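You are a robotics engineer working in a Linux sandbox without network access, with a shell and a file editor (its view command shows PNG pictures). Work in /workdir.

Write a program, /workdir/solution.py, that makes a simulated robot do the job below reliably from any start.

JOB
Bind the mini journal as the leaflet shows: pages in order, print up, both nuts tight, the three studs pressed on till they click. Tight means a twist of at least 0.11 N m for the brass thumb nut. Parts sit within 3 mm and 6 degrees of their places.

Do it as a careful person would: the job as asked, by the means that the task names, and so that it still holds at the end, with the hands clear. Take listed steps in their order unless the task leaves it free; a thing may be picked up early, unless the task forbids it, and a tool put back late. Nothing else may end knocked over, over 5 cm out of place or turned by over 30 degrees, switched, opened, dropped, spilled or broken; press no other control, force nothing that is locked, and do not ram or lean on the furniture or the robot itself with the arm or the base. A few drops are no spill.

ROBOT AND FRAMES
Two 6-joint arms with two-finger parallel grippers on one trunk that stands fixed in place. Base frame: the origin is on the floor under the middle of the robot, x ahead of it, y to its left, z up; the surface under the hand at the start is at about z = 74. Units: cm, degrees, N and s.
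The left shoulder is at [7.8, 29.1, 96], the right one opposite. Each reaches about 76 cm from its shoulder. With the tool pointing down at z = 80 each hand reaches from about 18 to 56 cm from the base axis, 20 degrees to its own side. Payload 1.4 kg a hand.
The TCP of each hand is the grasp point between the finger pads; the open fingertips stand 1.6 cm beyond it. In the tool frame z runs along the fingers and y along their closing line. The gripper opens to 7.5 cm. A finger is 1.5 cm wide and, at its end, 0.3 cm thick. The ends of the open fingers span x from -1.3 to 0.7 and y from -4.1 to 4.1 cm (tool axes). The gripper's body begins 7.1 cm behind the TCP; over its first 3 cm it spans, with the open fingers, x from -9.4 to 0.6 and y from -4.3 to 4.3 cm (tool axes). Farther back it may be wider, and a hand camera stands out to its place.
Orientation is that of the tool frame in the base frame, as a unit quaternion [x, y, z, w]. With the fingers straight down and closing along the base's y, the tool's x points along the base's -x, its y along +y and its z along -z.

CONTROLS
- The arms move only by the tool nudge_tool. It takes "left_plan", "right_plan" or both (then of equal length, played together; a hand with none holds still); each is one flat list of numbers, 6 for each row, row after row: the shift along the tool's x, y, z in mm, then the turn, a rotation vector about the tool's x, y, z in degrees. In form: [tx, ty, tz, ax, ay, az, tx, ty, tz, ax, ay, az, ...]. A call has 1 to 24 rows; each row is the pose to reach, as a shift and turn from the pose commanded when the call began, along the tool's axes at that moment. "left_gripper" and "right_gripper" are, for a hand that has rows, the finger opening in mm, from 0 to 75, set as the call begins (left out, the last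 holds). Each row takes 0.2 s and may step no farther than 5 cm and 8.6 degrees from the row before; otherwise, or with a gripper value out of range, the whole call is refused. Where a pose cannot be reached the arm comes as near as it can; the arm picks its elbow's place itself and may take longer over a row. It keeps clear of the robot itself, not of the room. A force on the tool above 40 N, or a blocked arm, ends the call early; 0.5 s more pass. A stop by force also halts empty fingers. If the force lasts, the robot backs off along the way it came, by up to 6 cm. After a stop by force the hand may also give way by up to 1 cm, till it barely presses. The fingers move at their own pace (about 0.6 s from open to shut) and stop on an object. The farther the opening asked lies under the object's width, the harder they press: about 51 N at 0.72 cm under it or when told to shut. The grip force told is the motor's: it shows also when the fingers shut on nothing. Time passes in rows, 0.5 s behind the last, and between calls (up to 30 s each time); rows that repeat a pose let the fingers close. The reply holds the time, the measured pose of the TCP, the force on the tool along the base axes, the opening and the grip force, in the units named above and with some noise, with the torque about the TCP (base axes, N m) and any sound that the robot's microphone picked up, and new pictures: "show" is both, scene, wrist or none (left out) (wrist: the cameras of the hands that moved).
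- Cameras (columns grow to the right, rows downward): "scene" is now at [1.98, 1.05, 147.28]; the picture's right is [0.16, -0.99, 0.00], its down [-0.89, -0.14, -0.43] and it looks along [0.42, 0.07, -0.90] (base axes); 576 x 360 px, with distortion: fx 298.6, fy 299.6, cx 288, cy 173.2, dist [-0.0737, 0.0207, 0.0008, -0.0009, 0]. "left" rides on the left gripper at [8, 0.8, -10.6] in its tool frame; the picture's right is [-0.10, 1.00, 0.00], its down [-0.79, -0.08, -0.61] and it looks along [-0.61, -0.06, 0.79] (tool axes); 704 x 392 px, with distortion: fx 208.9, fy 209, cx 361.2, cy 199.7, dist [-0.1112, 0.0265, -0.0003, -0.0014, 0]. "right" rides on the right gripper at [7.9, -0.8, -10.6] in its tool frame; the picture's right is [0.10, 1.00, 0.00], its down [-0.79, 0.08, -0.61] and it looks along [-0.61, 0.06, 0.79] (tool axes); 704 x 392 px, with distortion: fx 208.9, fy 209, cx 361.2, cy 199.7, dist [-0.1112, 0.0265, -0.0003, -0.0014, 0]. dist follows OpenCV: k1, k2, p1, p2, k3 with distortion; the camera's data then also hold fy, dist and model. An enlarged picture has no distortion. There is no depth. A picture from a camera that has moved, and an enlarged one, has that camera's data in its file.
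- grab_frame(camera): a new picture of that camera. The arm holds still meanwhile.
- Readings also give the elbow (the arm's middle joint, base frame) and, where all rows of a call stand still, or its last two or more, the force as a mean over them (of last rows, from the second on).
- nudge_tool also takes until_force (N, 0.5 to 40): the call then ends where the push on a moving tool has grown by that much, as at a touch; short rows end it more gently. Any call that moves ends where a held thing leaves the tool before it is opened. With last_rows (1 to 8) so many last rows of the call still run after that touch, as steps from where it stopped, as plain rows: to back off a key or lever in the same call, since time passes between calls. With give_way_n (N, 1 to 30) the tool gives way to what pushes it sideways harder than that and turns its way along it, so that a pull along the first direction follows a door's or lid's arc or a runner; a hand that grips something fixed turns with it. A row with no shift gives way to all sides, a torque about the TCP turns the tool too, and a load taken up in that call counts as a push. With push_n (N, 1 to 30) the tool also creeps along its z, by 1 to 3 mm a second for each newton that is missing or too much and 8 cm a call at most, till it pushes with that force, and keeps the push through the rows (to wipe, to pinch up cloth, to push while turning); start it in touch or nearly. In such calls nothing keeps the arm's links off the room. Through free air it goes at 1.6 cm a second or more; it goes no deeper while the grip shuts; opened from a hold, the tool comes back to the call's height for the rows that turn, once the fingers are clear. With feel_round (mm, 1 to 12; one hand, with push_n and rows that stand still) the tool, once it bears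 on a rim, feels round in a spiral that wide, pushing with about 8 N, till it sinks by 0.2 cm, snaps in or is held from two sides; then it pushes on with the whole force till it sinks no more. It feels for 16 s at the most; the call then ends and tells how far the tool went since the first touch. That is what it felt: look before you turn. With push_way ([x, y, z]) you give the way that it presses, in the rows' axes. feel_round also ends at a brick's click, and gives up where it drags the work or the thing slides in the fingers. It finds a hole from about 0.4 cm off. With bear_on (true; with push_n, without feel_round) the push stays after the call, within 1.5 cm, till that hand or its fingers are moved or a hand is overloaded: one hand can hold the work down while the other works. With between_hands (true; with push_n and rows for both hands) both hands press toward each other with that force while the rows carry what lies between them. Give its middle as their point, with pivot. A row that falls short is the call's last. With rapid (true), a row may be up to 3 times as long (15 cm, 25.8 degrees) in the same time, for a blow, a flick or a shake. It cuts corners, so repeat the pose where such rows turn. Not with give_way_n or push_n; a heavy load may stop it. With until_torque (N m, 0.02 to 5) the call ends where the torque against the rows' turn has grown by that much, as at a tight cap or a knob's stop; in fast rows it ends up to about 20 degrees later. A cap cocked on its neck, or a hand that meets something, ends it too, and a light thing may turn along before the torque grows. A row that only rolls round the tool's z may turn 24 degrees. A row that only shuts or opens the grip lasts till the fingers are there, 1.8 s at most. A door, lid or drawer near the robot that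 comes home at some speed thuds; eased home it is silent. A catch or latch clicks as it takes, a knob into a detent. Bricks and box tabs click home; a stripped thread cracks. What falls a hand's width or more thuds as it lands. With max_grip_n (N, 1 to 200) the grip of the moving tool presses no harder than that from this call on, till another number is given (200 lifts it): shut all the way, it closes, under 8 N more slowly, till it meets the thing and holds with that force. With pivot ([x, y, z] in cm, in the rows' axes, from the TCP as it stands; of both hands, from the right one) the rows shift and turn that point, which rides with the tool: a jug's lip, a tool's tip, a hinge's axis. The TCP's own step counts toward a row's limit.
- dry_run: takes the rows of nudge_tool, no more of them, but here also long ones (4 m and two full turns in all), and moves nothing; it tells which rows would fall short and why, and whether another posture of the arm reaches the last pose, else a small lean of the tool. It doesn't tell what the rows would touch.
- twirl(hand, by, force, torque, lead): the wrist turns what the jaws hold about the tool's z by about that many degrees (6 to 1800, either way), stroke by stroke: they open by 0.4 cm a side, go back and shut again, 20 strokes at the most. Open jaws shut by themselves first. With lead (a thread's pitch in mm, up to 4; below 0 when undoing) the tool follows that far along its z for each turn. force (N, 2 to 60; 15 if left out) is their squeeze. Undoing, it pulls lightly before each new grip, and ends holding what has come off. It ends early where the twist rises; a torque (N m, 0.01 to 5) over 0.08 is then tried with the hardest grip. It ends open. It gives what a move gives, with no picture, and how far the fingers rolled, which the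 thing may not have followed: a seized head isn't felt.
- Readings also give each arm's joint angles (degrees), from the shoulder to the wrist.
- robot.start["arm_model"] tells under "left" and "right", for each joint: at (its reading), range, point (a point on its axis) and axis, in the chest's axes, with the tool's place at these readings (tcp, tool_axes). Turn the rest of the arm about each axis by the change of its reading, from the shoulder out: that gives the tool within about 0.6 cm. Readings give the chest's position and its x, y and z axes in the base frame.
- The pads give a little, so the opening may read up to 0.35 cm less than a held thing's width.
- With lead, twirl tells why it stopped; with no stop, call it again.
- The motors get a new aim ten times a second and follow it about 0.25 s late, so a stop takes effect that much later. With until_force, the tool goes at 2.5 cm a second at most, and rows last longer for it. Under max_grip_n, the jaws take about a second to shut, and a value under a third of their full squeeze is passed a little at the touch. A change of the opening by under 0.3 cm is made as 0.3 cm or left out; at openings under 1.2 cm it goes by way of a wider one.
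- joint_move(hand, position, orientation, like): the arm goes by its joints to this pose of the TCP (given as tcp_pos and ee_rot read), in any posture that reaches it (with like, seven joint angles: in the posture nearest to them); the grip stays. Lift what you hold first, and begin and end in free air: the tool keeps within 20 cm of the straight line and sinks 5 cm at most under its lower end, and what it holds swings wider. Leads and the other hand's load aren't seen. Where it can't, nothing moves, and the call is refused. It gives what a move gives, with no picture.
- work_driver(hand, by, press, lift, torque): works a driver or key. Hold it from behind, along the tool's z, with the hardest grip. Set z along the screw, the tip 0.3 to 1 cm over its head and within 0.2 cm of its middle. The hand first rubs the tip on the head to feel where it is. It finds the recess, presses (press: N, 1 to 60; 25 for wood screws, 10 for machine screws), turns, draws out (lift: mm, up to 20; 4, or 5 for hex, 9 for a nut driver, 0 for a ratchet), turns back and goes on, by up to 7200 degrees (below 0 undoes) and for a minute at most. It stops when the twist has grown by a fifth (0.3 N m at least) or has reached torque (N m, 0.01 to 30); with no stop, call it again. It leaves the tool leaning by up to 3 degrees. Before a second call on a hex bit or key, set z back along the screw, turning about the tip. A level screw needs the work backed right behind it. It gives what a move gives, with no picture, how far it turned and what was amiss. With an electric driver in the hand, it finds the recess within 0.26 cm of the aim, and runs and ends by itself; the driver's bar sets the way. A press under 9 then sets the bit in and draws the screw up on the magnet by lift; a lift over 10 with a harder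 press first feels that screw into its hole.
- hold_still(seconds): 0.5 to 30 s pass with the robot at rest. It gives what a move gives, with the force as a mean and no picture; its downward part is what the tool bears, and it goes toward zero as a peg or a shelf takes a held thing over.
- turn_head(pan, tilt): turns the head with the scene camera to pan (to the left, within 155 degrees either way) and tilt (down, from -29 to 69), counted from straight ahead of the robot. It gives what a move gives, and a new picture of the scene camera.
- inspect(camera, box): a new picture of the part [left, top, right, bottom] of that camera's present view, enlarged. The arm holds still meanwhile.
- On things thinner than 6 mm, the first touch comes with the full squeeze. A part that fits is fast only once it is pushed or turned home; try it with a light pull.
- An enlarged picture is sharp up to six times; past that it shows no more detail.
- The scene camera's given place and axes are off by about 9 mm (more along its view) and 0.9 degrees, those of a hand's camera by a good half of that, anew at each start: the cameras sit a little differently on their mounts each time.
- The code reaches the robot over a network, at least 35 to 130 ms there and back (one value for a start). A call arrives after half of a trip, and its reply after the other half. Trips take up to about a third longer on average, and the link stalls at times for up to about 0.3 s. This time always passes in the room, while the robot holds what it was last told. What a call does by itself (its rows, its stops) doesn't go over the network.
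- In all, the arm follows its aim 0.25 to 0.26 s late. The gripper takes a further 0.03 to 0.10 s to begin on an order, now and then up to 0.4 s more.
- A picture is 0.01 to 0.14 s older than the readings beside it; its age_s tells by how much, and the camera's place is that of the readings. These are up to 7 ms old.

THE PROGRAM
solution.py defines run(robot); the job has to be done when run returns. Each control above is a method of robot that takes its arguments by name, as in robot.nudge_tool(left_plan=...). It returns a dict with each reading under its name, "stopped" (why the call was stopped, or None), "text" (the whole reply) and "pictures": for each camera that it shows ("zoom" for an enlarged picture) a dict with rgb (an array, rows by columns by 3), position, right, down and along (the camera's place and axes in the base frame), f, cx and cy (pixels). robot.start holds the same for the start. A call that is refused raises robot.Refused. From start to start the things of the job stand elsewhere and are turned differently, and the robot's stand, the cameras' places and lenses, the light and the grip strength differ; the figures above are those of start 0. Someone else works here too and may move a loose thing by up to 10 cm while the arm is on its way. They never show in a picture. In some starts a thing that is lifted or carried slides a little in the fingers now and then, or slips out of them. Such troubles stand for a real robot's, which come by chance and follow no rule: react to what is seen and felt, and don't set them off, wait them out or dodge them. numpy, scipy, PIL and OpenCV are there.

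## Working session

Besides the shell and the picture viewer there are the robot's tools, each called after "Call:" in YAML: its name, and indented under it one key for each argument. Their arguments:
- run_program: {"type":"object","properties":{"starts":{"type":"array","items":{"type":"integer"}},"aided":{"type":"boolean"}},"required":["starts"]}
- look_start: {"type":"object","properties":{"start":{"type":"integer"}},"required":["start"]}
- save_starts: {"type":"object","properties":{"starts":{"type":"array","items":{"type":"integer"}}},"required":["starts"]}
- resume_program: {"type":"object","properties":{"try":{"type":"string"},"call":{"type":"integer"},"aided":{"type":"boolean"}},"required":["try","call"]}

Start 0 reads:
time_s: 0.0
left_tcp_pos: [28.65, 17.09, 103.01]
left_ee_rot: [0.001, 1.0, -0.005, 0.0]
left_contact_force: [-0.1, 0.1, -0.4]
left_moment: [0.03, -0.01, -0.01]
left_grip_width: 7.5
left_finger_force: 0.0
left_joint angles: [25.3, 6.8, 0.0, 85.9, 87.1, 89.5, 25.1]
left_elbow: [10.6, 27.79, 122.2]
right_tcp_pos: [26.3, -6.86, 99.23]
right_ee_rot: [-0.003, 1.0, 0.004, -0.001]
right_contact_force: [0.5, 0.0, 0.2]
right_moment: [-0.02, -0.01, -0.02]
right_grip_width: 7.5
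right_finger_force: 0.0
right_joint angles: [42.9, 14.4, 0.0, 85.5, 79.8, 89.5, 42.6]
right_elbow: [12.31, -24.1, 121.59]
chest position: [-0.02, -0.01, 96.0]
chest axes: [[1.0, 0.0004, 0.0], [-0.0004, 1.0, 0.0], [0.0, 0.0, 1.0]]
head pan, tilt: [9.0, 64.6]
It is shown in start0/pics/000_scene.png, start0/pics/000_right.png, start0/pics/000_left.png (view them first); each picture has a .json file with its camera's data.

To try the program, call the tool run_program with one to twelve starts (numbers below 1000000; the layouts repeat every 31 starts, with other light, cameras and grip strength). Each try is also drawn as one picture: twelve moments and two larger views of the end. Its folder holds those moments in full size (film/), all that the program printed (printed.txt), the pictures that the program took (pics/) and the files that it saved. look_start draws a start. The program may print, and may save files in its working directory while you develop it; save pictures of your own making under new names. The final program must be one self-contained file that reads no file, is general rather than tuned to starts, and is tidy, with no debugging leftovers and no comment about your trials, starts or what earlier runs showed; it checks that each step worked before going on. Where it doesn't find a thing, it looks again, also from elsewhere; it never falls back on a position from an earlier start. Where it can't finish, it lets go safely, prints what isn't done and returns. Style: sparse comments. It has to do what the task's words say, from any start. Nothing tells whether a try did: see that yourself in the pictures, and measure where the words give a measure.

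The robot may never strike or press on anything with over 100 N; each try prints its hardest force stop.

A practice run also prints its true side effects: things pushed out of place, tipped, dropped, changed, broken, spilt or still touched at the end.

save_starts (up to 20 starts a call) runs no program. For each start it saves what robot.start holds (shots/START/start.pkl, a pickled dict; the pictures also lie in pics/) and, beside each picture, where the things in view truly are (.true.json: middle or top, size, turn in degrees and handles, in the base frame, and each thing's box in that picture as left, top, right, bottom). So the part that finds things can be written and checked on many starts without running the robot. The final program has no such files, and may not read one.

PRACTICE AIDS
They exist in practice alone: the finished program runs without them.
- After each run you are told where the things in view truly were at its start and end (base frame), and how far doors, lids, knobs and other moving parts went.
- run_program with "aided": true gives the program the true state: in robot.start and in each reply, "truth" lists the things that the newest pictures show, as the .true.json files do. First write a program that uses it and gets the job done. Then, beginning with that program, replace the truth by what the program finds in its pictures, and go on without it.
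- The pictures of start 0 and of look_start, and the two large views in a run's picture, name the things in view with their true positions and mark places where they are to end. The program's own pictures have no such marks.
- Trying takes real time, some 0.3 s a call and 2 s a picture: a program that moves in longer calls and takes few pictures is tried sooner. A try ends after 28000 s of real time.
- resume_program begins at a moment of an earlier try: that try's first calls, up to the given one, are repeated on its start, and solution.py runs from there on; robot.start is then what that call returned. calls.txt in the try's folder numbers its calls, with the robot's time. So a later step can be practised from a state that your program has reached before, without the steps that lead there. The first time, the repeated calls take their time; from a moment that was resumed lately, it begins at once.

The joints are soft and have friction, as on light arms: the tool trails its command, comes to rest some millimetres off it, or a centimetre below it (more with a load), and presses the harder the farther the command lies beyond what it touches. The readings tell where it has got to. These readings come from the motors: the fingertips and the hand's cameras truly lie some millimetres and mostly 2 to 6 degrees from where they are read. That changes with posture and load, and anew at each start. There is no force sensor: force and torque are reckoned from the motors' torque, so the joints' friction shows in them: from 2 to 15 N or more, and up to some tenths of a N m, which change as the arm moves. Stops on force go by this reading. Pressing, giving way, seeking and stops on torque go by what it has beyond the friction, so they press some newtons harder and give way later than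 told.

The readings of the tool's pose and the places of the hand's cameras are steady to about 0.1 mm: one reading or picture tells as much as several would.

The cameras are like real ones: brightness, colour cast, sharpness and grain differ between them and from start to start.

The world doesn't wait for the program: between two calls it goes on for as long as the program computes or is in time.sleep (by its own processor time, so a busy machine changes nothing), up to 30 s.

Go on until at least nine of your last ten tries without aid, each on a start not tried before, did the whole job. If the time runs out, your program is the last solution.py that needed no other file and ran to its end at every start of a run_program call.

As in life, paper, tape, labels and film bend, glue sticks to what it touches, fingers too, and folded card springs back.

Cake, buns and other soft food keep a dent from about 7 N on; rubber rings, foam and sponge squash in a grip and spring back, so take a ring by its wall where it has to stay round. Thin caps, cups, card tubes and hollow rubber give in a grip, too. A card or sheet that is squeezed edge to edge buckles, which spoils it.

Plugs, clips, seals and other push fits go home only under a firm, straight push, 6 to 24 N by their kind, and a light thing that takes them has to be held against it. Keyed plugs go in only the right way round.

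```bash
cd /workdir; ls -laR . | head -50; cat start0/pics/*.json; nproc; free -g; python3 -V
```

```text
.:
total 16
drwxr-xr-x  4 agent agent 4096 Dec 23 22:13 .
drwxr-xr-x 22 root  root  4096 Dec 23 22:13 ..
drwxr-xr-x  2 agent agent 4096 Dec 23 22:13 pics
drwxr-xr-x  3 agent agent 4096 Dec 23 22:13 start0

./pics:
total 8
drwxr-xr-x 2 agent agent 4096 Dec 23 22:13 .
drwxr-xr-x 4 agent agent 4096 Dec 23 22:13 ..

./start0:
total 12
drwxr-xr-x 3 agent agent 4096 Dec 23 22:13 .
drwxr-xr-x 4 agent agent 4096 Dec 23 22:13 ..
drwxr-xr-x 2 agent agent 4096 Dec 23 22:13 pics

./start0/pics:
total 1132
drwxr-xr-x 2 agent agent   4096 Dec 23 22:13 .
drwxr-xr-x 3 agent agent   4096 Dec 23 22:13 ..
-rw-r--r-- 1 agent agent    274 Jan  1  1970 000_left.json
-rw-r--r-- 1 agent agent 444476 Jan  1  1970 000_left.png
-rw-r--r-- 1 agent agent    274 Jan  1  1970 000_right.json
-rw-r--r-- 1 agent agent 372920 Jan  1  1970 000_right.png
-rw-r--r-- 1 agent agent    272 Jan  1  1970 000_scene.json
-rw-r--r-- 1 agent agent 311742 Jan  1  1970 000_scene.png
{"position": [20.67, 17.99, 113.59], "right": [0.0992, 0.995, -0.0105], "down": [0.7872, -0.072, 0.6124], "along": [0.6086, -0.069, -0.7904], "f": 208.9, "cx": 361.2, "cy": 199.7, "fy": 209.0, "dist": [-0.1112, 0.0265, -0.0003, -0.0014, 0], "model": "radial", "age_s": 0.03}{"position": [18.29, -7.84, 109.91], "right": [-0.1043, 0.9945, 0.0081], "down": [0.7879, 0.0777, 0.611], "along": [0.607, 0.0701, -0.7916], "f": 208.9, "cx": 361.2, "cy": 199.7, "fy": 209.0, "dist": [-0.1112, 0.0265, -0.0003, -0.0014, 0], "model": "radial", "age_s": 0.047}{"position": [1.98, 1.05, 147.28], "right": [0.1572, -0.9876, 0.0], "down": [-0.8923, -0.142, -0.4286], "along": [0.4233, 0.0674, -0.9035], "f": 298.6, "cx": 288.0, "cy": 173.2, "fy": 299.6, "dist":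 [-0.0737, 0.0207, 0.0008, -0.0009, 0], "model": "radial", "age_s": 0.034}2
               total        used        free      shared  buff/cache   available
Mem:               3           0           3           0           0           3
Swap:              0           0           0
Python 3.13.15
```

View /workdir/start0/pics/000_scene.png

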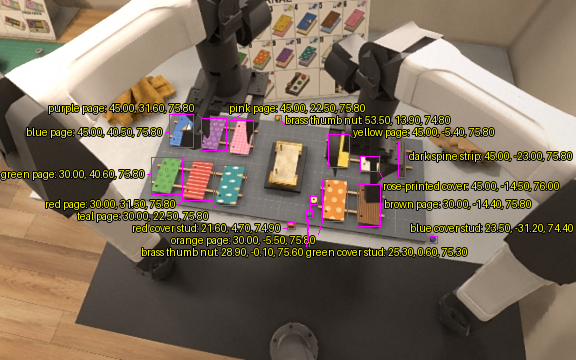

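View /workdir/start0/pics/000_right.png

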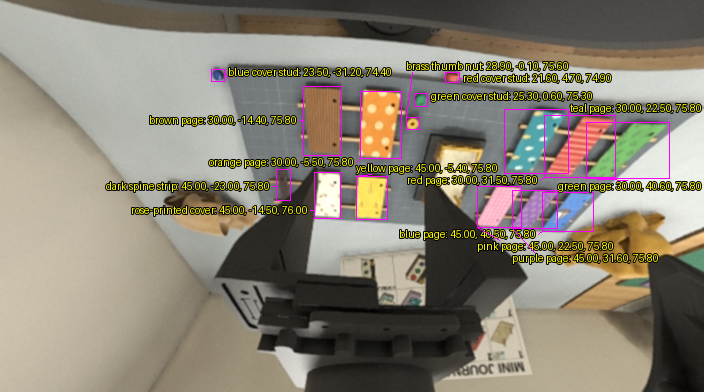

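View /workdir/start0/pics/000_left.png

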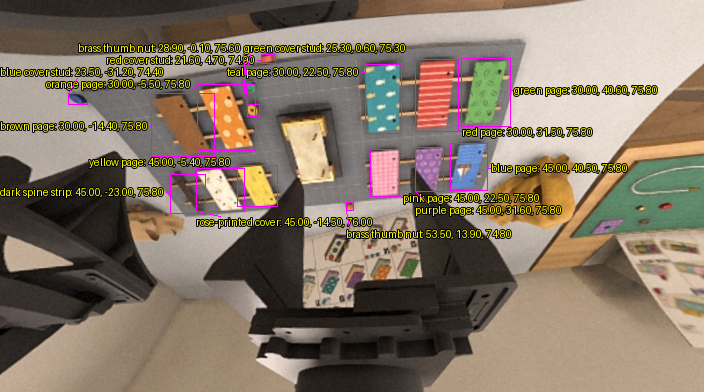

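Call:
save_starts:
  starts: [0,1,2,3,4,5,6,7,8,9,10,11,12,13,14,15]

```text
shots/0: start.pkl, pics/000_scene.true.json, pics/000_right.true.json, pics/000_left.true.json
shots/1: start.pkl, pics/000_scene.true.json, pics/000_right.true.json, pics/000_left.true.json
shots/2: start.pkl, pics/000_scene.true.json, pics/000_right.true.json, pics/000_left.true.json
shots/3: start.pkl, pics/000_scene.true.json, pics/000_right.true.json, pics/000_left.true.json
shots/4: start.pkl, pics/000_scene.true.json, pics/000_right.true.json, pics/000_left.true.json
shots/5: start.pkl, pics/000_scene.true.json, pics/000_right.true.json, pics/000_left.true.json
shots/6: start.pkl, pics/000_scene.true.json, pics/000_right.true.json, pics/000_left.true.json
shots/7: start.pkl, pics/000_scene.true.json, pics/000_right.true.json, pics/000_left.true.json
shots/8: start.pkl, pics/000_scene.true.json, pics/000_right.true.json, pics/000_left.true.json
shots/9: start.pkl, pics/000_scene.true.json, pics/000_right.true.json, pics/000_left.true.json
shots/10: start.pkl, pics/000_scene.true.json, pics/000_right.true.json, pics/000_left.true.json
shots/11: start.pkl, pics/000_scene.true.json, pics/000_right.true.json, pics/000_left.true.json
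shots/12: start.pkl, pics/000_scene.true.json, pics/000_right.true.json, pics/000_left.true.json
shots/13: start.pkl, pics/000_scene.true.json, pics/000_right.true.json, pics/000_left.true.json
shots/14: start.pkl, pics/000_scene.true.json, pics/000_right.true.json, pics/000_left.true.json
shots/15: start.pkl, pics/000_scene.true.json, pics/000_right.true.json, pics/000_left.true.json
```

Call:
look_start:
  start: 1

```text
time_s: 0.0
left_tcp_pos: [30.14, 14.43, 99.25]
left_ee_rot: [-0.003, 1.0, 0.002, 0.003]
left_contact_force: [0.4, -0.5, 0.0]
left_moment: [0.04, 0.02, 0.0]
left_grip_width: 7.5
left_finger_force: 0.1
left_joint angles: [28.8, 11.4, 0.0, 89.1, 79.3, 90.4, 29.1]
left_elbow: [12.3, 26.5, 121.9]
right_tcp_pos: [31.59, -11.1, 99.22]
right_ee_rot: [-0.003, 1.0, -0.001, 0.003]
right_contact_force: [0.0, -0.3, -0.3]
right_moment: [-0.01, -0.03, 0.0]
right_grip_width: 7.5
right_finger_force: 0.1
right_joint angles: [32.4, 18.1, 0.0, 80.6, 81.0, 90.3, 32.1]
right_elbow: [14.6, -24.48, 121.1]
chest position: [0.01, 0.0, 96.01]
chest axes: [[1.0, 0.0, 0.0], [0.0, 1.0, 0.0], [0.0, 0.0, 1.0]]
head pan, tilt: [16.3, 62.6]
pictures: runs/002_start1/pics/000_scene.png, runs/002_start1/pics/000_right.png, runs/002_start1/pics/000_left.png
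```

```bash
cd /workdir; ls -R shots/0 runs; cat shots/0/pics/000_scene.true.json; python3 -c "
import pickle
d=pickle.load(open('shots/0/start.pkl','rb'))
for k,v in d.items():
    if k=='pictures':
        for c,p in v.items(): print(c,{a:(b if a!='rgb' else b.shape) for a,b in p.items()})
    else: print(k,':',v)
"
```

```text
runs:
002_start1

runs/002_start1:
pics

runs/002_start1/pics:
000_left.json
000_left.png
000_right.json
000_right.png
000_scene.json
000_scene.png

shots/0:
pics
start.pkl

shots/0/pics:
000_left.json
000_left.png
000_left.true.json
000_right.json
000_right.png
000_right.true.json
000_scene.json
000_scene.png
000_scene.true.json
{"time_s": 0.0, "things": [{"name": "red page", "centre": [30.0, 31.5, 75.8], "size": [5.6, 11.0, 0.2], "yaw": -90.0, "tilt": 0, "foot_top_z": [75.7, 75.9], "box": [182, 161, 213, 200]}, {"name": "yellow page", "centre": [45.0, -5.4, 75.8], "size": [5.4, 10.4, 0.2], "yaw": -90.0, "tilt": 0, "foot_top_z": [75.7, 75.9], "box": [328, 134, 349, 167]}, {"name": "blue page", "centre": [45.0, 40.5, 75.8], "size": [5.6, 11.0, 0.2], "yaw": -90.0, "tilt": 0, "foot_top_z": [75.7, 75.9], "box": [169, 114, 193, 147]}, {"name": "brown page", "centre": [30.0, -14.4, 75.8], "size": [5.5, 10.6, 0.3], "yaw": -90.0, "tilt": 0, "foot_top_z": [75.7, 76.0], "box": [357, 184, 380, 226]}, {"name": "pink page", "centre": [45.0, 22.5, 75.8], "size": [5.6, 11.0, 0.2], "yaw": -90.0, "tilt": 0, "foot_top_z": [75.7, 75.9], "box": [229, 120, 253, 155]}, {"name": "green page", "centre": [30.0, 40.6, 75.8], "size": [5.4, 10.2, 0.2], "yaw": -90.0, "tilt": 0, "foot_top_z": [75.7, 75.9], "box": [151, 157, 182, 194]}, {"name": "orange page", "centre": [30.0, -5.5, 75.8], "size": [5.6, 10.8, 0.2], "yaw": -90.0, "tilt": 0, "foot_top_z": [75.7, 75.9], "box":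 [322, 179, 347, 221]}, {"name": "purple page", "centre": [45.0, 31.6, 75.8], "size": [5.4, 10.4, 0.2], "yaw": -90.0, "tilt": 0, "foot_top_z": [75.7, 75.9], "box": [201, 118, 226, 150]}, {"name": "teal page", "centre": [30.0, 22.5, 75.8], "size": [5.6, 11.0, 0.2], "yaw": -90.0, "tilt": 0, "foot_top_z": [75.7, 75.9], "box": [215, 165, 245, 205]}, {"name": "rose-printed cover", "centre": [45.0, -14.5, 76.0], "size": [5.8, 11.2, 0.6], "yaw": -90.0, "tilt": 0, "foot_top_z": [75.7, 76.3], "box": [360, 156, 379, 171]}, {"name": "dark spine strip", "centre": [45.0, -23.0, 75.8], "size": [1.8, 11.2, 0.2], "yaw": -90.0, "tilt": 0, "foot_top_z": [75.7, 75.9], "box": [398, 141, 405, 177]}, {"name": "red cover stud", "centre": [21.6, 4.7, 74.9], "size": [1.9, 1.9, 0.9], "yaw": -86.0, "tilt": 82, "foot_top_z": [73.6, 76.2], "box": [287, 222, 295, 229]}, {"name": "green cover stud", "centre": [25.3, 0.6, 75.3], "size": [1.7, 1.7, 0.9], "yaw": 70.0, "tilt": 0, "foot_top_z": [74.9, 75.8], "box": [306, 210, 312, 217]}, {"name": "blue cover stud", "centre": [23.5, -31.2, 74.4], "size": [1.5, 1.5, 0.9], "yaw": 1.0, "tilt": 0, "foot_top_z": [74.0, 74.9], "box": [429, 236, 437, 243]}, {"name": "brass thumb nut", "centre": [28.9, -0.1, 75.6], "size": [1.8, 1.8, 1.4], "yaw": 48.0, "tilt": 0, "foot_top_z": [74.9, 76.3], "box": [310, 196, 317, 204]}, {"name": "brass thumb nut", "centre": [53.5, 13.9, 74.8], "size": [1.8, 1.8, 1.4], "yaw": 90.0, "tilt": 90, "foot_top_z": [73.7, 76.0], "box": [275, 115, 281, 121]}]}stopped : None
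text : time_s: 0.0
left_tcp_pos: [28.65, 17.09, 103.01]
left_ee_rot: [0.001, 1.0, -0.005, 0.0]
left_contact_force: [-0.1, 0.1, -0.4]
left_moment: [0.03, -0.01, -0.01]
left_grip_width: 7.5
left_finger_force: 0.0
left_joint angles: [25.3, 6.8, 0.0, 85.9, 87.1, 89.5, 25.1]
left_elbow: [10.6, 27.79, 122.2]
right_tcp_pos: [26.3, -6.86, 99.23]
right_ee_rot: [-0.003, 1.0, 0.004, -0.001]
right_contact_force: [0.5, 0.0, 0.2]
right_moment: [-0.02, -0.01, -0.02]
right_grip_width: 7.5
right_finger_force: 0.0
right_joint angles: [42.9, 14.4, 0.0, 85.5, 79.8, 89.5, 42.6]
right_elbow: [12.31, -24.1, 121.59]
chest position: [-0.02, -0.01, 96.0]
chest axes: [[1.0, 0.0004, 0.0], [-0.0004, 1.0, 0.0], [0.0, 0.0, 1.0]]
head pan, tilt: [9.0, 64.6]
time_s : 0.0
left_tcp_pos : [28.65, 17.09, 103.01]
left_ee_rot : [0.001, 1.0, -0.005, 0.0]
left_contact_force : [-0.1, 0.1, -0.4]
left_moment : [0.03, -0.01, -0.01]
left_grip_width : 7.5
left_finger_force : 0.0
left_joint angles : [25.3, 6.8, 0.0, 85.9, 87.1, 89.5, 25.1]
left_elbow : [10.6, 27.79, 122.2]
right_tcp_pos : [26.3, -6.86, 99.23]
right_ee_rot : [-0.003, 1.0, 0.004, -0.001]
right_contact_force : [0.5, 0.0, 0.2]
right_moment : [-0.02, -0.01, -0.02]
right_grip_width : 7.5
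right_finger_force : 0.0
right_joint angles : [42.9, 14.4, 0.0, 85.5, 79.8, 89.5, 42.6]
right_elbow : [12.31, -24.1, 121.59]
chest position : [-0.02, -0.01, 96.0]
chest axes : [[1.0, 0.0004, 0.0], [-0.0004, 1.0, 0.0], [0.0, 0.0, 1.0]]
head pan, tilt : [9.0, 64.6]
scene {'position': array([  1.98,   1.05, 147.28]), 'right': array([ 0.1572, -0.9876,  0.    ]), 'down': array([-0.8923, -0.142 , -0.4286]), 'along': array([ 0.4233,  0.0674, -0.9035]), 'f': 298.6, 'cx': 288.0, 'cy': 173.2, 'fy': 299.6, 'dist': array([-0.0737,  0.0207,  0.0008, -0.0009,  0.    ]), 'model': 'radial', 'age_s': 0.034, 'rgb': (360, 576, 3)}
right {'position': array([ 18.29,  -7.84, 109.91]), 'right': array([-0.1043,  0.9945,  0.0081]), 'down': array([0.7879, 0.0777, 0.611 ]), 'along': array([ 0.607 ,  0.0701, -0.7916]), 'f': 208.9, 'cx': 361.2, 'cy': 199.7, 'fy': 209.0, 'dist': array([-0.1112,  0.0265, -0.0003, -0.0014,  0.    ]), 'model': 'radial', 'age_s': 0.047, 'rgb': (392, 704, 3)}
left {'position': array([ 20.67,  17.99, 113.59]), 'right': array([ 0.0992,  0.995 , -0.0105]), 'down': array([ 0.7872, -0.072 ,  0.6124]), 'along': array([ 0.6086, -0.069 , -0.7904]), 'f': 208.9, 'cx': 361.2, 'cy': 199.7, 'fy': 209.0, 'dist': array([-0.1112,  0.0265, -0.0003, -0.0014,  0.    ]), 'model': 'radial', 'age_s': 0.03, 'rgb': (392, 704, 3)}
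arm_model : {'left': {'at': [25.27, 6.78, 0.0, 85.92, 87.08, 89.49, 25.1], 'range': [[-148.0, 173.0], [-88.0, 118.0], [0.0, 0.0], [2.0, 175.0], [-88.0, 88.0], [2.0, 178.0], [-118.0, 118.0]], 'point': [[6.0, 30.0, -4.09], [7.81, 29.14, 0.0], [7.81, 29.14, 0.0], [10.63, 27.81, 26.22], [33.01, 17.25, 31.06], [36.61, 15.55, 23.67], [33.04, 17.2, 20.13]], 'axis': [[0.0, 0.0, -1.0], [0.4268, 0.9043, 0.0], [0.0, 0.0, 0.0], [0.4268, 0.9043, 0.0], [0.4268, 0.9043, 0.0], [0.9043, -0.4268, 0.0039], [0.0003, 0.0098, 1.0]], 'slides': [False, False, False, False, False, False, False], 'tcp': [28.63, 17.09, 7.03], 'tool_axes': [[-1.0, 0.0029, 0.0003], [0.0029, 0.9999, -0.0098], [-0.0003, -0.0098, -1.0]]}, 'right': {'at': [42.9, 14.44, 0.0, 85.48, 79.83, 89.55, 42.58], 'range': [[-148.0, 173.0], [-88.0, 118.0], [0.0, 0.0], [2.0, 175.0], [-88.0, 88.0], [2.0, 178.0], [-118.0, 118.0]], 'point': [[6.0, -30.0, -4.09], [7.46, -28.64, 0.0], [7.46, -28.64, 0.0], [12.29, -24.15, 25.57], [30.72, -7.02, 27.25], [33.64, -4.31, 19.87], [30.74, -6.97, 16.32]], 'axis': [[0.0, 0.0, 1.0], [-0.6808, 0.7325, 0.0], [0.0, 0.0, 0.0], [-0.6808, 0.7325, 0.0], [-0.6808, 0.7325, 0.0], [-0.7325, -0.6807, -0.0043], [-0.0022, 0.0087, -1.0]], 'slides': [False, False, False, False, False, False, False], 'tcp': [26.31, -6.88, 3.23], 'tool_axes': [[-1.0, -0.0057, 0.0022], [-0.0057, 0.9999, 0.0087], [-0.0022, 0.0087, -1.0]]}}
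```

View /workdir/runs/002_start1/pics/000_scene.png

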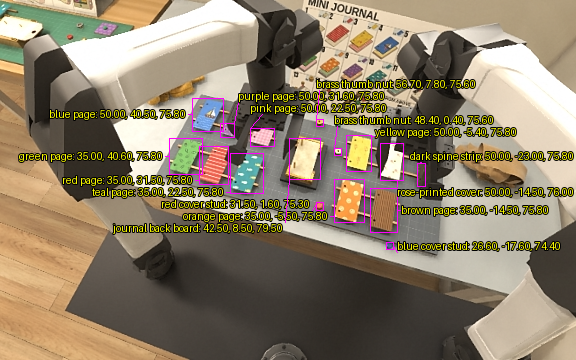

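```bash
cd /workdir; cat > tab.py <<'E'
import json,glob,sys
for s in map(int,sys.argv[1:]):
    T={}
    for c in ['scene','left','right']:
        for t in json.load(open(f'shots/{s}/pics/000_{c}.true.json'))['things']:
            T[(t['name'],tuple(t['centre']))]=t
    print('--',s)
    for k in sorted(T):
        t=T[k]
        print('  ',t['name'],t['centre'],t['size'],t['yaw'],t['tilt'],t['foot_top_z'],{a:b for a,b in t.items() if a not in('name','centre','size','yaw','tilt','foot_top_z','box')})
E
python3 tab.py 1 2 3 4 5 6
```

```text
-- 1
   blue cover stud [26.6, -17.6, 74.4] [1.5, 1.5, 0.9] 2.0 0 [74.0, 74.9] {}
   blue page [50.0, 40.5, 75.8] [5.6, 11.0, 0.2] -90.0 0 [75.7, 75.9] {}
   brass thumb nut [48.4, 0.4, 75.6] [1.8, 1.8, 1.4] 74.0 0 [74.9, 76.3] {}
   brass thumb nut [56.7, 7.8, 75.6] [1.8, 1.8, 1.4] 33.0 0 [74.9, 76.3] {}
   brown page [35.0, -14.5, 75.8] [5.5, 10.6, 0.3] -90.0 0 [75.7, 76.0] {}
   dark spine strip [50.0, -23.0, 75.8] [1.8, 11.2, 0.2] -90.0 0 [75.7, 75.9] {}
   green page [35.0, 40.6, 75.8] [5.4, 10.2, 0.2] -90.0 0 [75.7, 75.9] {}
   journal back board [42.5, 8.5, 79.5] [5.8, 11.2, 3.2] -90.0 0 [77.9, 81.1] {}
   orange page [35.0, -5.5, 75.8] [5.6, 10.8, 0.2] -90.0 0 [75.7, 75.9] {}
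   pink page [50.0, 22.5, 75.8] [5.6, 11.0, 0.2] -90.0 0 [75.7, 75.9] {}
   purple page [50.0, 31.6, 75.8] [5.4, 10.4, 0.2] -90.0 0 [75.7, 75.9] {}
   red cover stud [31.5, 1.6, 75.3] [1.9, 1.9, 0.9] -139.0 0 [74.9, 75.8] {}
   red page [35.0, 31.5, 75.8] [5.6, 11.0, 0.2] -90.0 0 [75.7, 75.9] {}
   rose-printed cover [50.0, -14.5, 76.0] [5.8, 11.2, 0.6] -90.0 0 [75.7, 76.3] {}
   teal page [35.0, 22.5, 75.8] [5.6, 11.0, 0.2] -90.0 0 [75.7, 75.9] {}
   yellow page [50.0, -5.4, 75.8] [5.4, 10.4, 0.2] -90.0 0 [75.7, 75.9] {}
-- 2
   blue cover stud [45.2, -29.4, 75.3] [1.5, 1.5, 0.9] 93.0 0 [74.9, 75.8] {}
   blue page [50.0, 40.5, 75.8] [5.6, 11.0, 0.2] -90.0 0 [75.7, 75.9] {}
   brass thumb nut [59.3, 5.0, 74.7] [1.8, 1.8, 1.4] 133.0 0 [74.0, 75.4] {}
   brass thumb nut [59.5, -7.1, 74.7] [1.8, 1.8, 1.4] 102.0 0 [74.0, 75.4] {}
   brown page [35.0, -14.4, 75.8] [5.5, 10.6, 0.3] -90.0 0 [75.7, 76.0] {}
   dark spine strip [50.0, -23.0, 75.8] [1.8, 11.2, 0.2] -90.0 0 [75.7, 75.9] {}
   green cover stud [26.3, 14.2, 74.4] [1.7, 1.7, 0.9] -108.0 0 [74.0, 74.9] {}
   green page [35.0, 40.6, 75.8] [5.4, 10.2, 0.2] -90.0 0 [75.7, 75.9] {}
   orange page [35.0, -5.5, 75.8] [5.6, 10.8, 0.2] -90.0 0 [75.7, 75.9] {}
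   pink page [50.0, 22.5, 75.8] [5.6, 11.0, 0.2] -90.0 0 [75.7, 75.9] {}
   purple page [50.0, 31.6, 75.8] [5.4, 10.4, 0.2] -90.0 0 [75.7, 75.9] {}
   red cover stud [59.2, 14.8, 74.4] [1.9, 1.9, 0.9] -23.0 0 [74.0, 74.9] {}
   red page [35.0, 31.5, 75.8] [5.6, 11.0, 0.2] -90.0 0 [75.7, 75.9] {}
   rose-printed cover [50.0, -14.5, 76.0] [5.8, 11.2, 0.6] -90.0 0 [75.7, 76.3] {}
   teal page [35.0, 22.5, 75.8] [5.6, 11.0, 0.2] -90.0 0 [75.7, 75.9] {}
   yellow page [50.0, -5.4, 75.8] [5.4, 10.4, 0.2] -90.0 0 [75.7, 75.9] {}
-- 3
   blue cover stud [41.1, -41.1, 75.3] [1.5, 1.5, 0.9] 18.0 0 [74.9, 75.8] {}
   blue page [45.0, 25.5, 75.8] [5.6, 11.0, 0.2] -90.0 0 [75.7, 75.9] {}
   brass thumb nut [24.9, 0.5, 75.6] [1.8, 1.8, 1.4] -95.0 0 [74.9, 76.3] {}
   brass thumb nut [54.9, -30.2, 74.7] [1.8, 1.8, 1.4] 90.0 0 [74.0, 75.4] {}
   brown page [30.0, -29.4, 75.8] [5.5, 10.6, 0.3] -90.0 0 [75.7, 76.0] {}
   dark spine strip [45.0, -38.0, 75.8] [1.8, 11.2, 0.2] -90.0 0 [75.7, 75.9] {}
   green page [30.0, 25.6, 75.8] [5.4, 10.2, 0.2] -90.0 0 [75.7, 75.9] {}
   journal back board [37.5, -6.5, 79.5] [5.8, 11.2, 3.2] -90.0 0 [77.9, 81.1] {}
   orange page [30.0, -20.5, 75.8] [5.6, 10.8, 0.2] -90.0 0 [75.7, 75.9] {}
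   pink page [45.0, 7.5, 75.8] [5.6, 11.0, 0.2] -90.0 0 [75.7, 75.9] {}
   purple page [45.0, 16.6, 75.8] [5.4, 10.4, 0.2] -90.0 0 [75.7, 75.9] {}
   red cover stud [20.8, -14.5, 74.4] [1.9, 1.9, 0.9] -171.0 0 [74.0, 74.9] {}
   red page [30.0, 16.5, 75.8] [5.6, 11.0, 0.2] -90.0 0 [75.7, 75.9] {}
   rose-printed cover [45.0, -29.5, 76.0] [5.8, 11.2, 0.6] -90.0 0 [75.7, 76.3] {}
   teal page [30.0, 7.5, 75.8] [5.6, 11.0, 0.2] -90.0 0 [75.7, 75.9] {}
   yellow page [45.0, -20.4, 75.8] [5.4, 10.4, 0.2] -90.0 0 [75.7, 75.9] {}
-- 4
   blue cover stud [27.4, -45.4, 74.4] [1.5, 1.5, 0.9] 75.0 0 [74.0, 74.9] {}
   blue page [45.0, 25.5, 75.8] [5.6, 11.0, 0.2] -90.0 0 [75.7, 75.9] {}
   brass thumb nut [39.6, 0.9, 75.6] [1.8, 1.8, 1.4] 1.0 0 [74.9, 76.3] {}
   brass thumb nut [49.0, -8.3, 75.6] [1.8, 1.8, 1.4] -117.0 0 [74.9, 76.3] {}
   brown page [30.0, -29.5, 75.8] [5.5, 10.6, 0.3] -90.0 0 [75.7, 76.0] {}
   dark spine strip [45.0, -38.0, 75.8] [1.8, 11.2, 0.2] -90.0 0 [75.7, 75.9] {}
   green cover stud [35.4, -14.7, 75.3] [1.7, 1.7, 0.9] 124.0 0 [74.9, 75.8] {}
   green page [30.0, 25.6, 75.8] [5.4, 10.2, 0.2] -90.0 0 [75.7, 75.9] {}
   orange page [30.0, -20.5, 75.8] [5.6, 10.8, 0.2] -90.0 0 [75.7, 75.9] {}
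   pink page [45.0, 7.5, 75.8] [5.6, 11.0, 0.2] -90.0 0 [75.7, 75.9] {}
   purple page [45.0, 16.6, 75.8] [5.4, 10.4, 0.2] -90.0 0 [75.7, 75.9] {}
   red cover stud [21.1, -8.4, 74.4] [1.9, 1.9, 0.9] 18.0 0 [74.0, 74.9] {}
   red page [30.0, 16.5, 75.8] [5.6, 11.0, 0.2] -90.0 0 [75.7, 75.9] {}
   rose-printed cover [45.0, -29.5, 76.0] [5.8, 11.2, 0.6] -90.0 0 [75.7, 76.3] {}
   teal page [30.0, 7.5, 75.8] [5.6, 11.0, 0.2] -90.0 0 [75.7, 75.9] {}
   yellow page [45.0, -20.4, 75.8] [5.4, 10.4, 0.2] -90.0 0 [75.7, 75.9] {}
-- 5
   blue cover stud [20.2, -29.4, 74.4] [1.5, 1.5, 0.9] -115.0 0 [74.0, 74.9] {}
   blue page [45.0, 35.5, 75.8] [5.6, 11.0, 0.2] -90.0 0 [75.7, 75.9] {}
   brass thumb nut [21.4, -5.5, 74.7] [1.8, 1.8, 1.4] 110.0 0 [74.0, 75.4] {}
   brass thumb nut [51.7, 1.6, 75.6] [1.8, 1.8, 1.4] -168.0 0 [74.9, 76.3] {}
   brown page [30.0, -19.5, 75.8] [5.5, 10.6, 0.3] -90.0 0 [75.7, 76.0] {}
   dark spine strip [45.0, -28.0, 75.8] [1.8, 11.2, 0.2] -90.0 0 [75.7, 75.9] {}
   green cover stud [24.9, 2.1, 75.3] [1.7, 1.7, 0.9] 47.0 0 [74.9, 75.8] {}
   green page [30.0, 35.6, 75.8] [5.4, 10.2, 0.2] -90.0 0 [75.7, 75.9] {}
   orange page [30.0, -10.5, 75.8] [5.6, 10.8, 0.2] -90.0 0 [75.7, 75.9] {}
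   pink page [45.0, 17.5, 75.8] [5.6, 11.0, 0.2] -90.0 0 [75.7, 75.9] {}
   purple page [45.0, 26.6, 75.8] [5.4, 10.4, 0.2] -90.0 0 [75.7, 75.9] {}
   red cover stud [48.3, 9.4, 75.3] [1.9, 1.9, 0.9] -171.0 0 [74.9, 75.8] {}
   red page [30.0, 26.5, 75.8] [5.6, 11.0, 0.2] -90.0 0 [75.7, 75.9] {}
   rose-printed cover [45.0, -19.5, 76.0] [5.8, 11.2, 0.6] -90.0 0 [75.7, 76.3] {}
   teal page [30.0, 17.5, 75.8] [5.6, 11.0, 0.2] -90.0 0 [75.7, 75.9] {}
   yellow page [45.0, -10.4, 75.8] [5.4, 10.4, 0.2] -90.0 0 [75.7, 75.9] {}
-- 6
   blue page [55.0, 30.5, 75.8] [5.6, 11.0, 0.2] -90.0 0 [75.7, 75.9] {}
   brass thumb nut [34.4, 5.4, 75.6] [1.8, 1.8, 1.4] -166.0 0 [74.9, 76.3] {}
   brass thumb nut [52.5, -10.1, 75.6] [1.8, 1.8, 1.4] 120.0 0 [74.9, 76.3] {}
   brown page [40.0, -24.4, 75.8] [5.5, 10.6, 0.3] -90.0 0 [75.7, 76.0] {}
   dark spine strip [55.0, -33.0, 75.8] [1.8, 11.2, 0.2] -90.0 0 [75.7, 75.9] {}
   green cover stud [38.5, -8.7, 75.3] [1.7, 1.7, 0.9] -94.0 0 [74.9, 75.8] {}
   green page [40.0, 30.6, 75.8] [5.4, 10.2, 0.2] -90.0 0 [75.7, 75.9] {}
   journal back board [47.5, -1.5, 79.5] [5.8, 11.2, 3.2] -90.0 0 [77.9, 81.1] {}
   orange page [40.0, -15.5, 75.8] [5.6, 10.8, 0.2] -90.0 0 [75.7, 75.9] {}
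   pink page [55.0, 12.5, 75.8] [5.6, 11.0, 0.2] -90.0 0 [75.7, 75.9] {}
   purple page [55.0, 21.6, 75.8] [5.4, 10.4, 0.2] -90.0 0 [75.7, 75.9] {}
   red cover stud [64.5, -15.7, 74.4] [1.9, 1.9, 0.9] -8.0 0 [74.0, 74.9] {}
   red page [40.0, 21.5, 75.8] [5.6, 11.0, 0.2] -90.0 0 [75.7, 75.9] {}
   rose-printed cover [55.0, -24.5, 76.0] [5.8, 11.2, 0.6] -90.0 0 [75.7, 76.3] {}
   teal page [40.0, 12.5, 75.8] [5.6, 11.0, 0.2] -90.0 0 [75.7, 75.9] {}
   yellow page [55.0, -15.4, 75.8] [5.4, 10.4, 0.2] -90.0 0 [75.7, 75.9] {}
```

```bash
cd /workdir; python3 -c "
import pickle,numpy as np
from PIL import Image
ims=[pickle.load(open(f'shots/{s}/start.pkl','rb'))['pictures']['scene']['rgb'] for s in range(16)]
for k in range(2):
  im=np.vstack([np.hstack(ims[k*8+r*2:k*8+r*2+2]) for r in range(4)])
  Image.fromarray(im).save(f'pics/scenes{k}.png')
"
```

```text
(no output)
```

View /workdir/pics/scenes0.png

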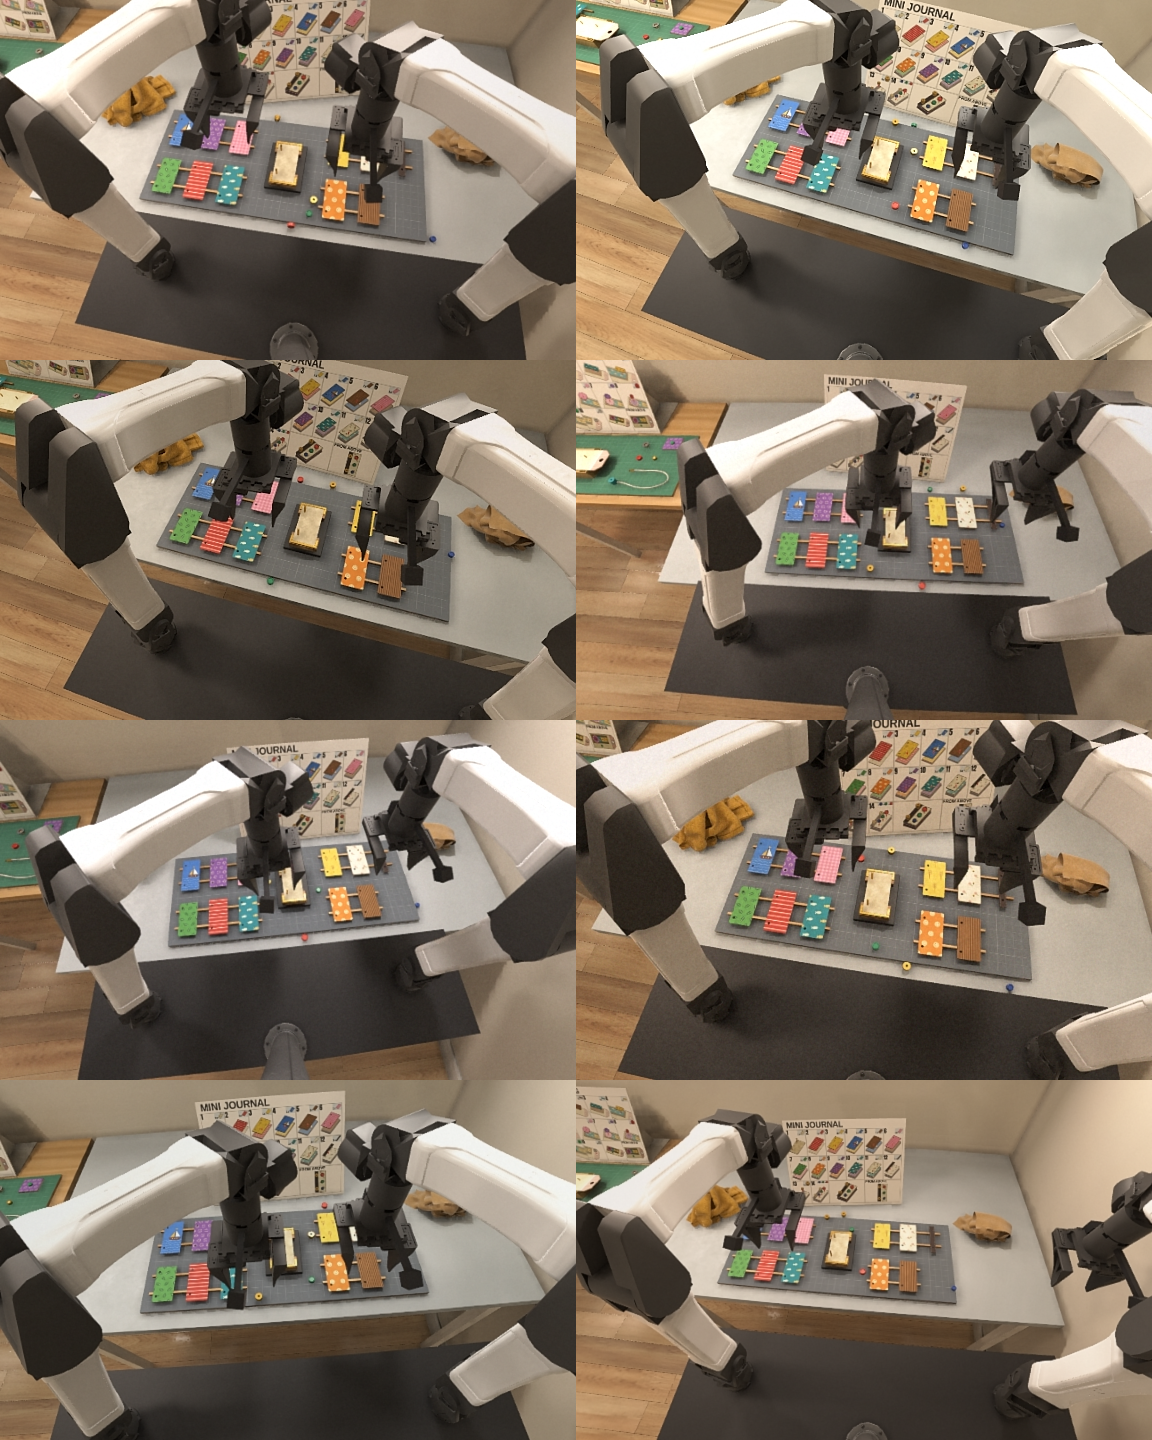

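Call:
save_starts:
  starts: [16,17,18,19,20,21,22,23,24,25,26,27,28,29,30,31,32,33,34,35]

```text
shots/16: start.pkl, pics/000_scene.true.json, pics/000_right.true.json, pics/000_left.true.json
shots/17: start.pkl, pics/000_scene.true.json, pics/000_right.true.json, pics/000_left.true.json
shots/18: start.pkl, pics/000_scene.true.json, pics/000_right.true.json, pics/000_left.true.json
shots/19: start.pkl, pics/000_scene.true.json, pics/000_right.true.json, pics/000_left.true.json
shots/20: start.pkl, pics/000_scene.true.json, pics/000_right.true.json, pics/000_left.true.json
shots/21: start.pkl, pics/000_scene.true.json, pics/000_right.true.json, pics/000_left.true.json
shots/22: start.pkl, pics/000_scene.true.json, pics/000_right.true.json, pics/000_left.true.json
shots/23: start.pkl, pics/000_scene.true.json, pics/000_right.true.json, pics/000_left.true.json
shots/24: start.pkl, pics/000_scene.true.json, pics/000_right.true.json, pics/000_left.true.json
shots/25: start.pkl, pics/000_scene.true.json, pics/000_right.true.json, pics/000_left.true.json
shots/26: start.pkl, pics/000_scene.true.json, pics/000_right.true.json, pics/000_left.true.json
shots/27: start.pkl, pics/000_scene.true.json, pics/000_right.true.json, pics/000_left.true.json
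shots/28: start.pkl, pics/000_scene.true.json, pics/000_right.true.json, pics/000_left.true.json
shots/29: start.pkl, pics/000_scene.true.json, pics/000_right.true.json, pics/000_left.true.json
shots/30: start.pkl, pics/000_scene.true.json, pics/000_right.true.json, pics/000_left.true.json
shots/31: start.pkl, pics/000_scene.true.json, pics/000_right.true.json, pics/000_left.true.json
shots/32: start.pkl, pics/000_scene.true.json, pics/000_right.true.json, pics/000_left.true.json
shots/33: start.pkl, pics/000_scene.true.json, pics/000_right.true.json, pics/000_left.true.json
shots/34: start.pkl, pics/000_scene.true.json, pics/000_right.true.json, pics/000_left.true.json
shots/35: start.pkl, pics/000_scene.true.json, pics/000_right.true.json, pics/000_left.true.json
```

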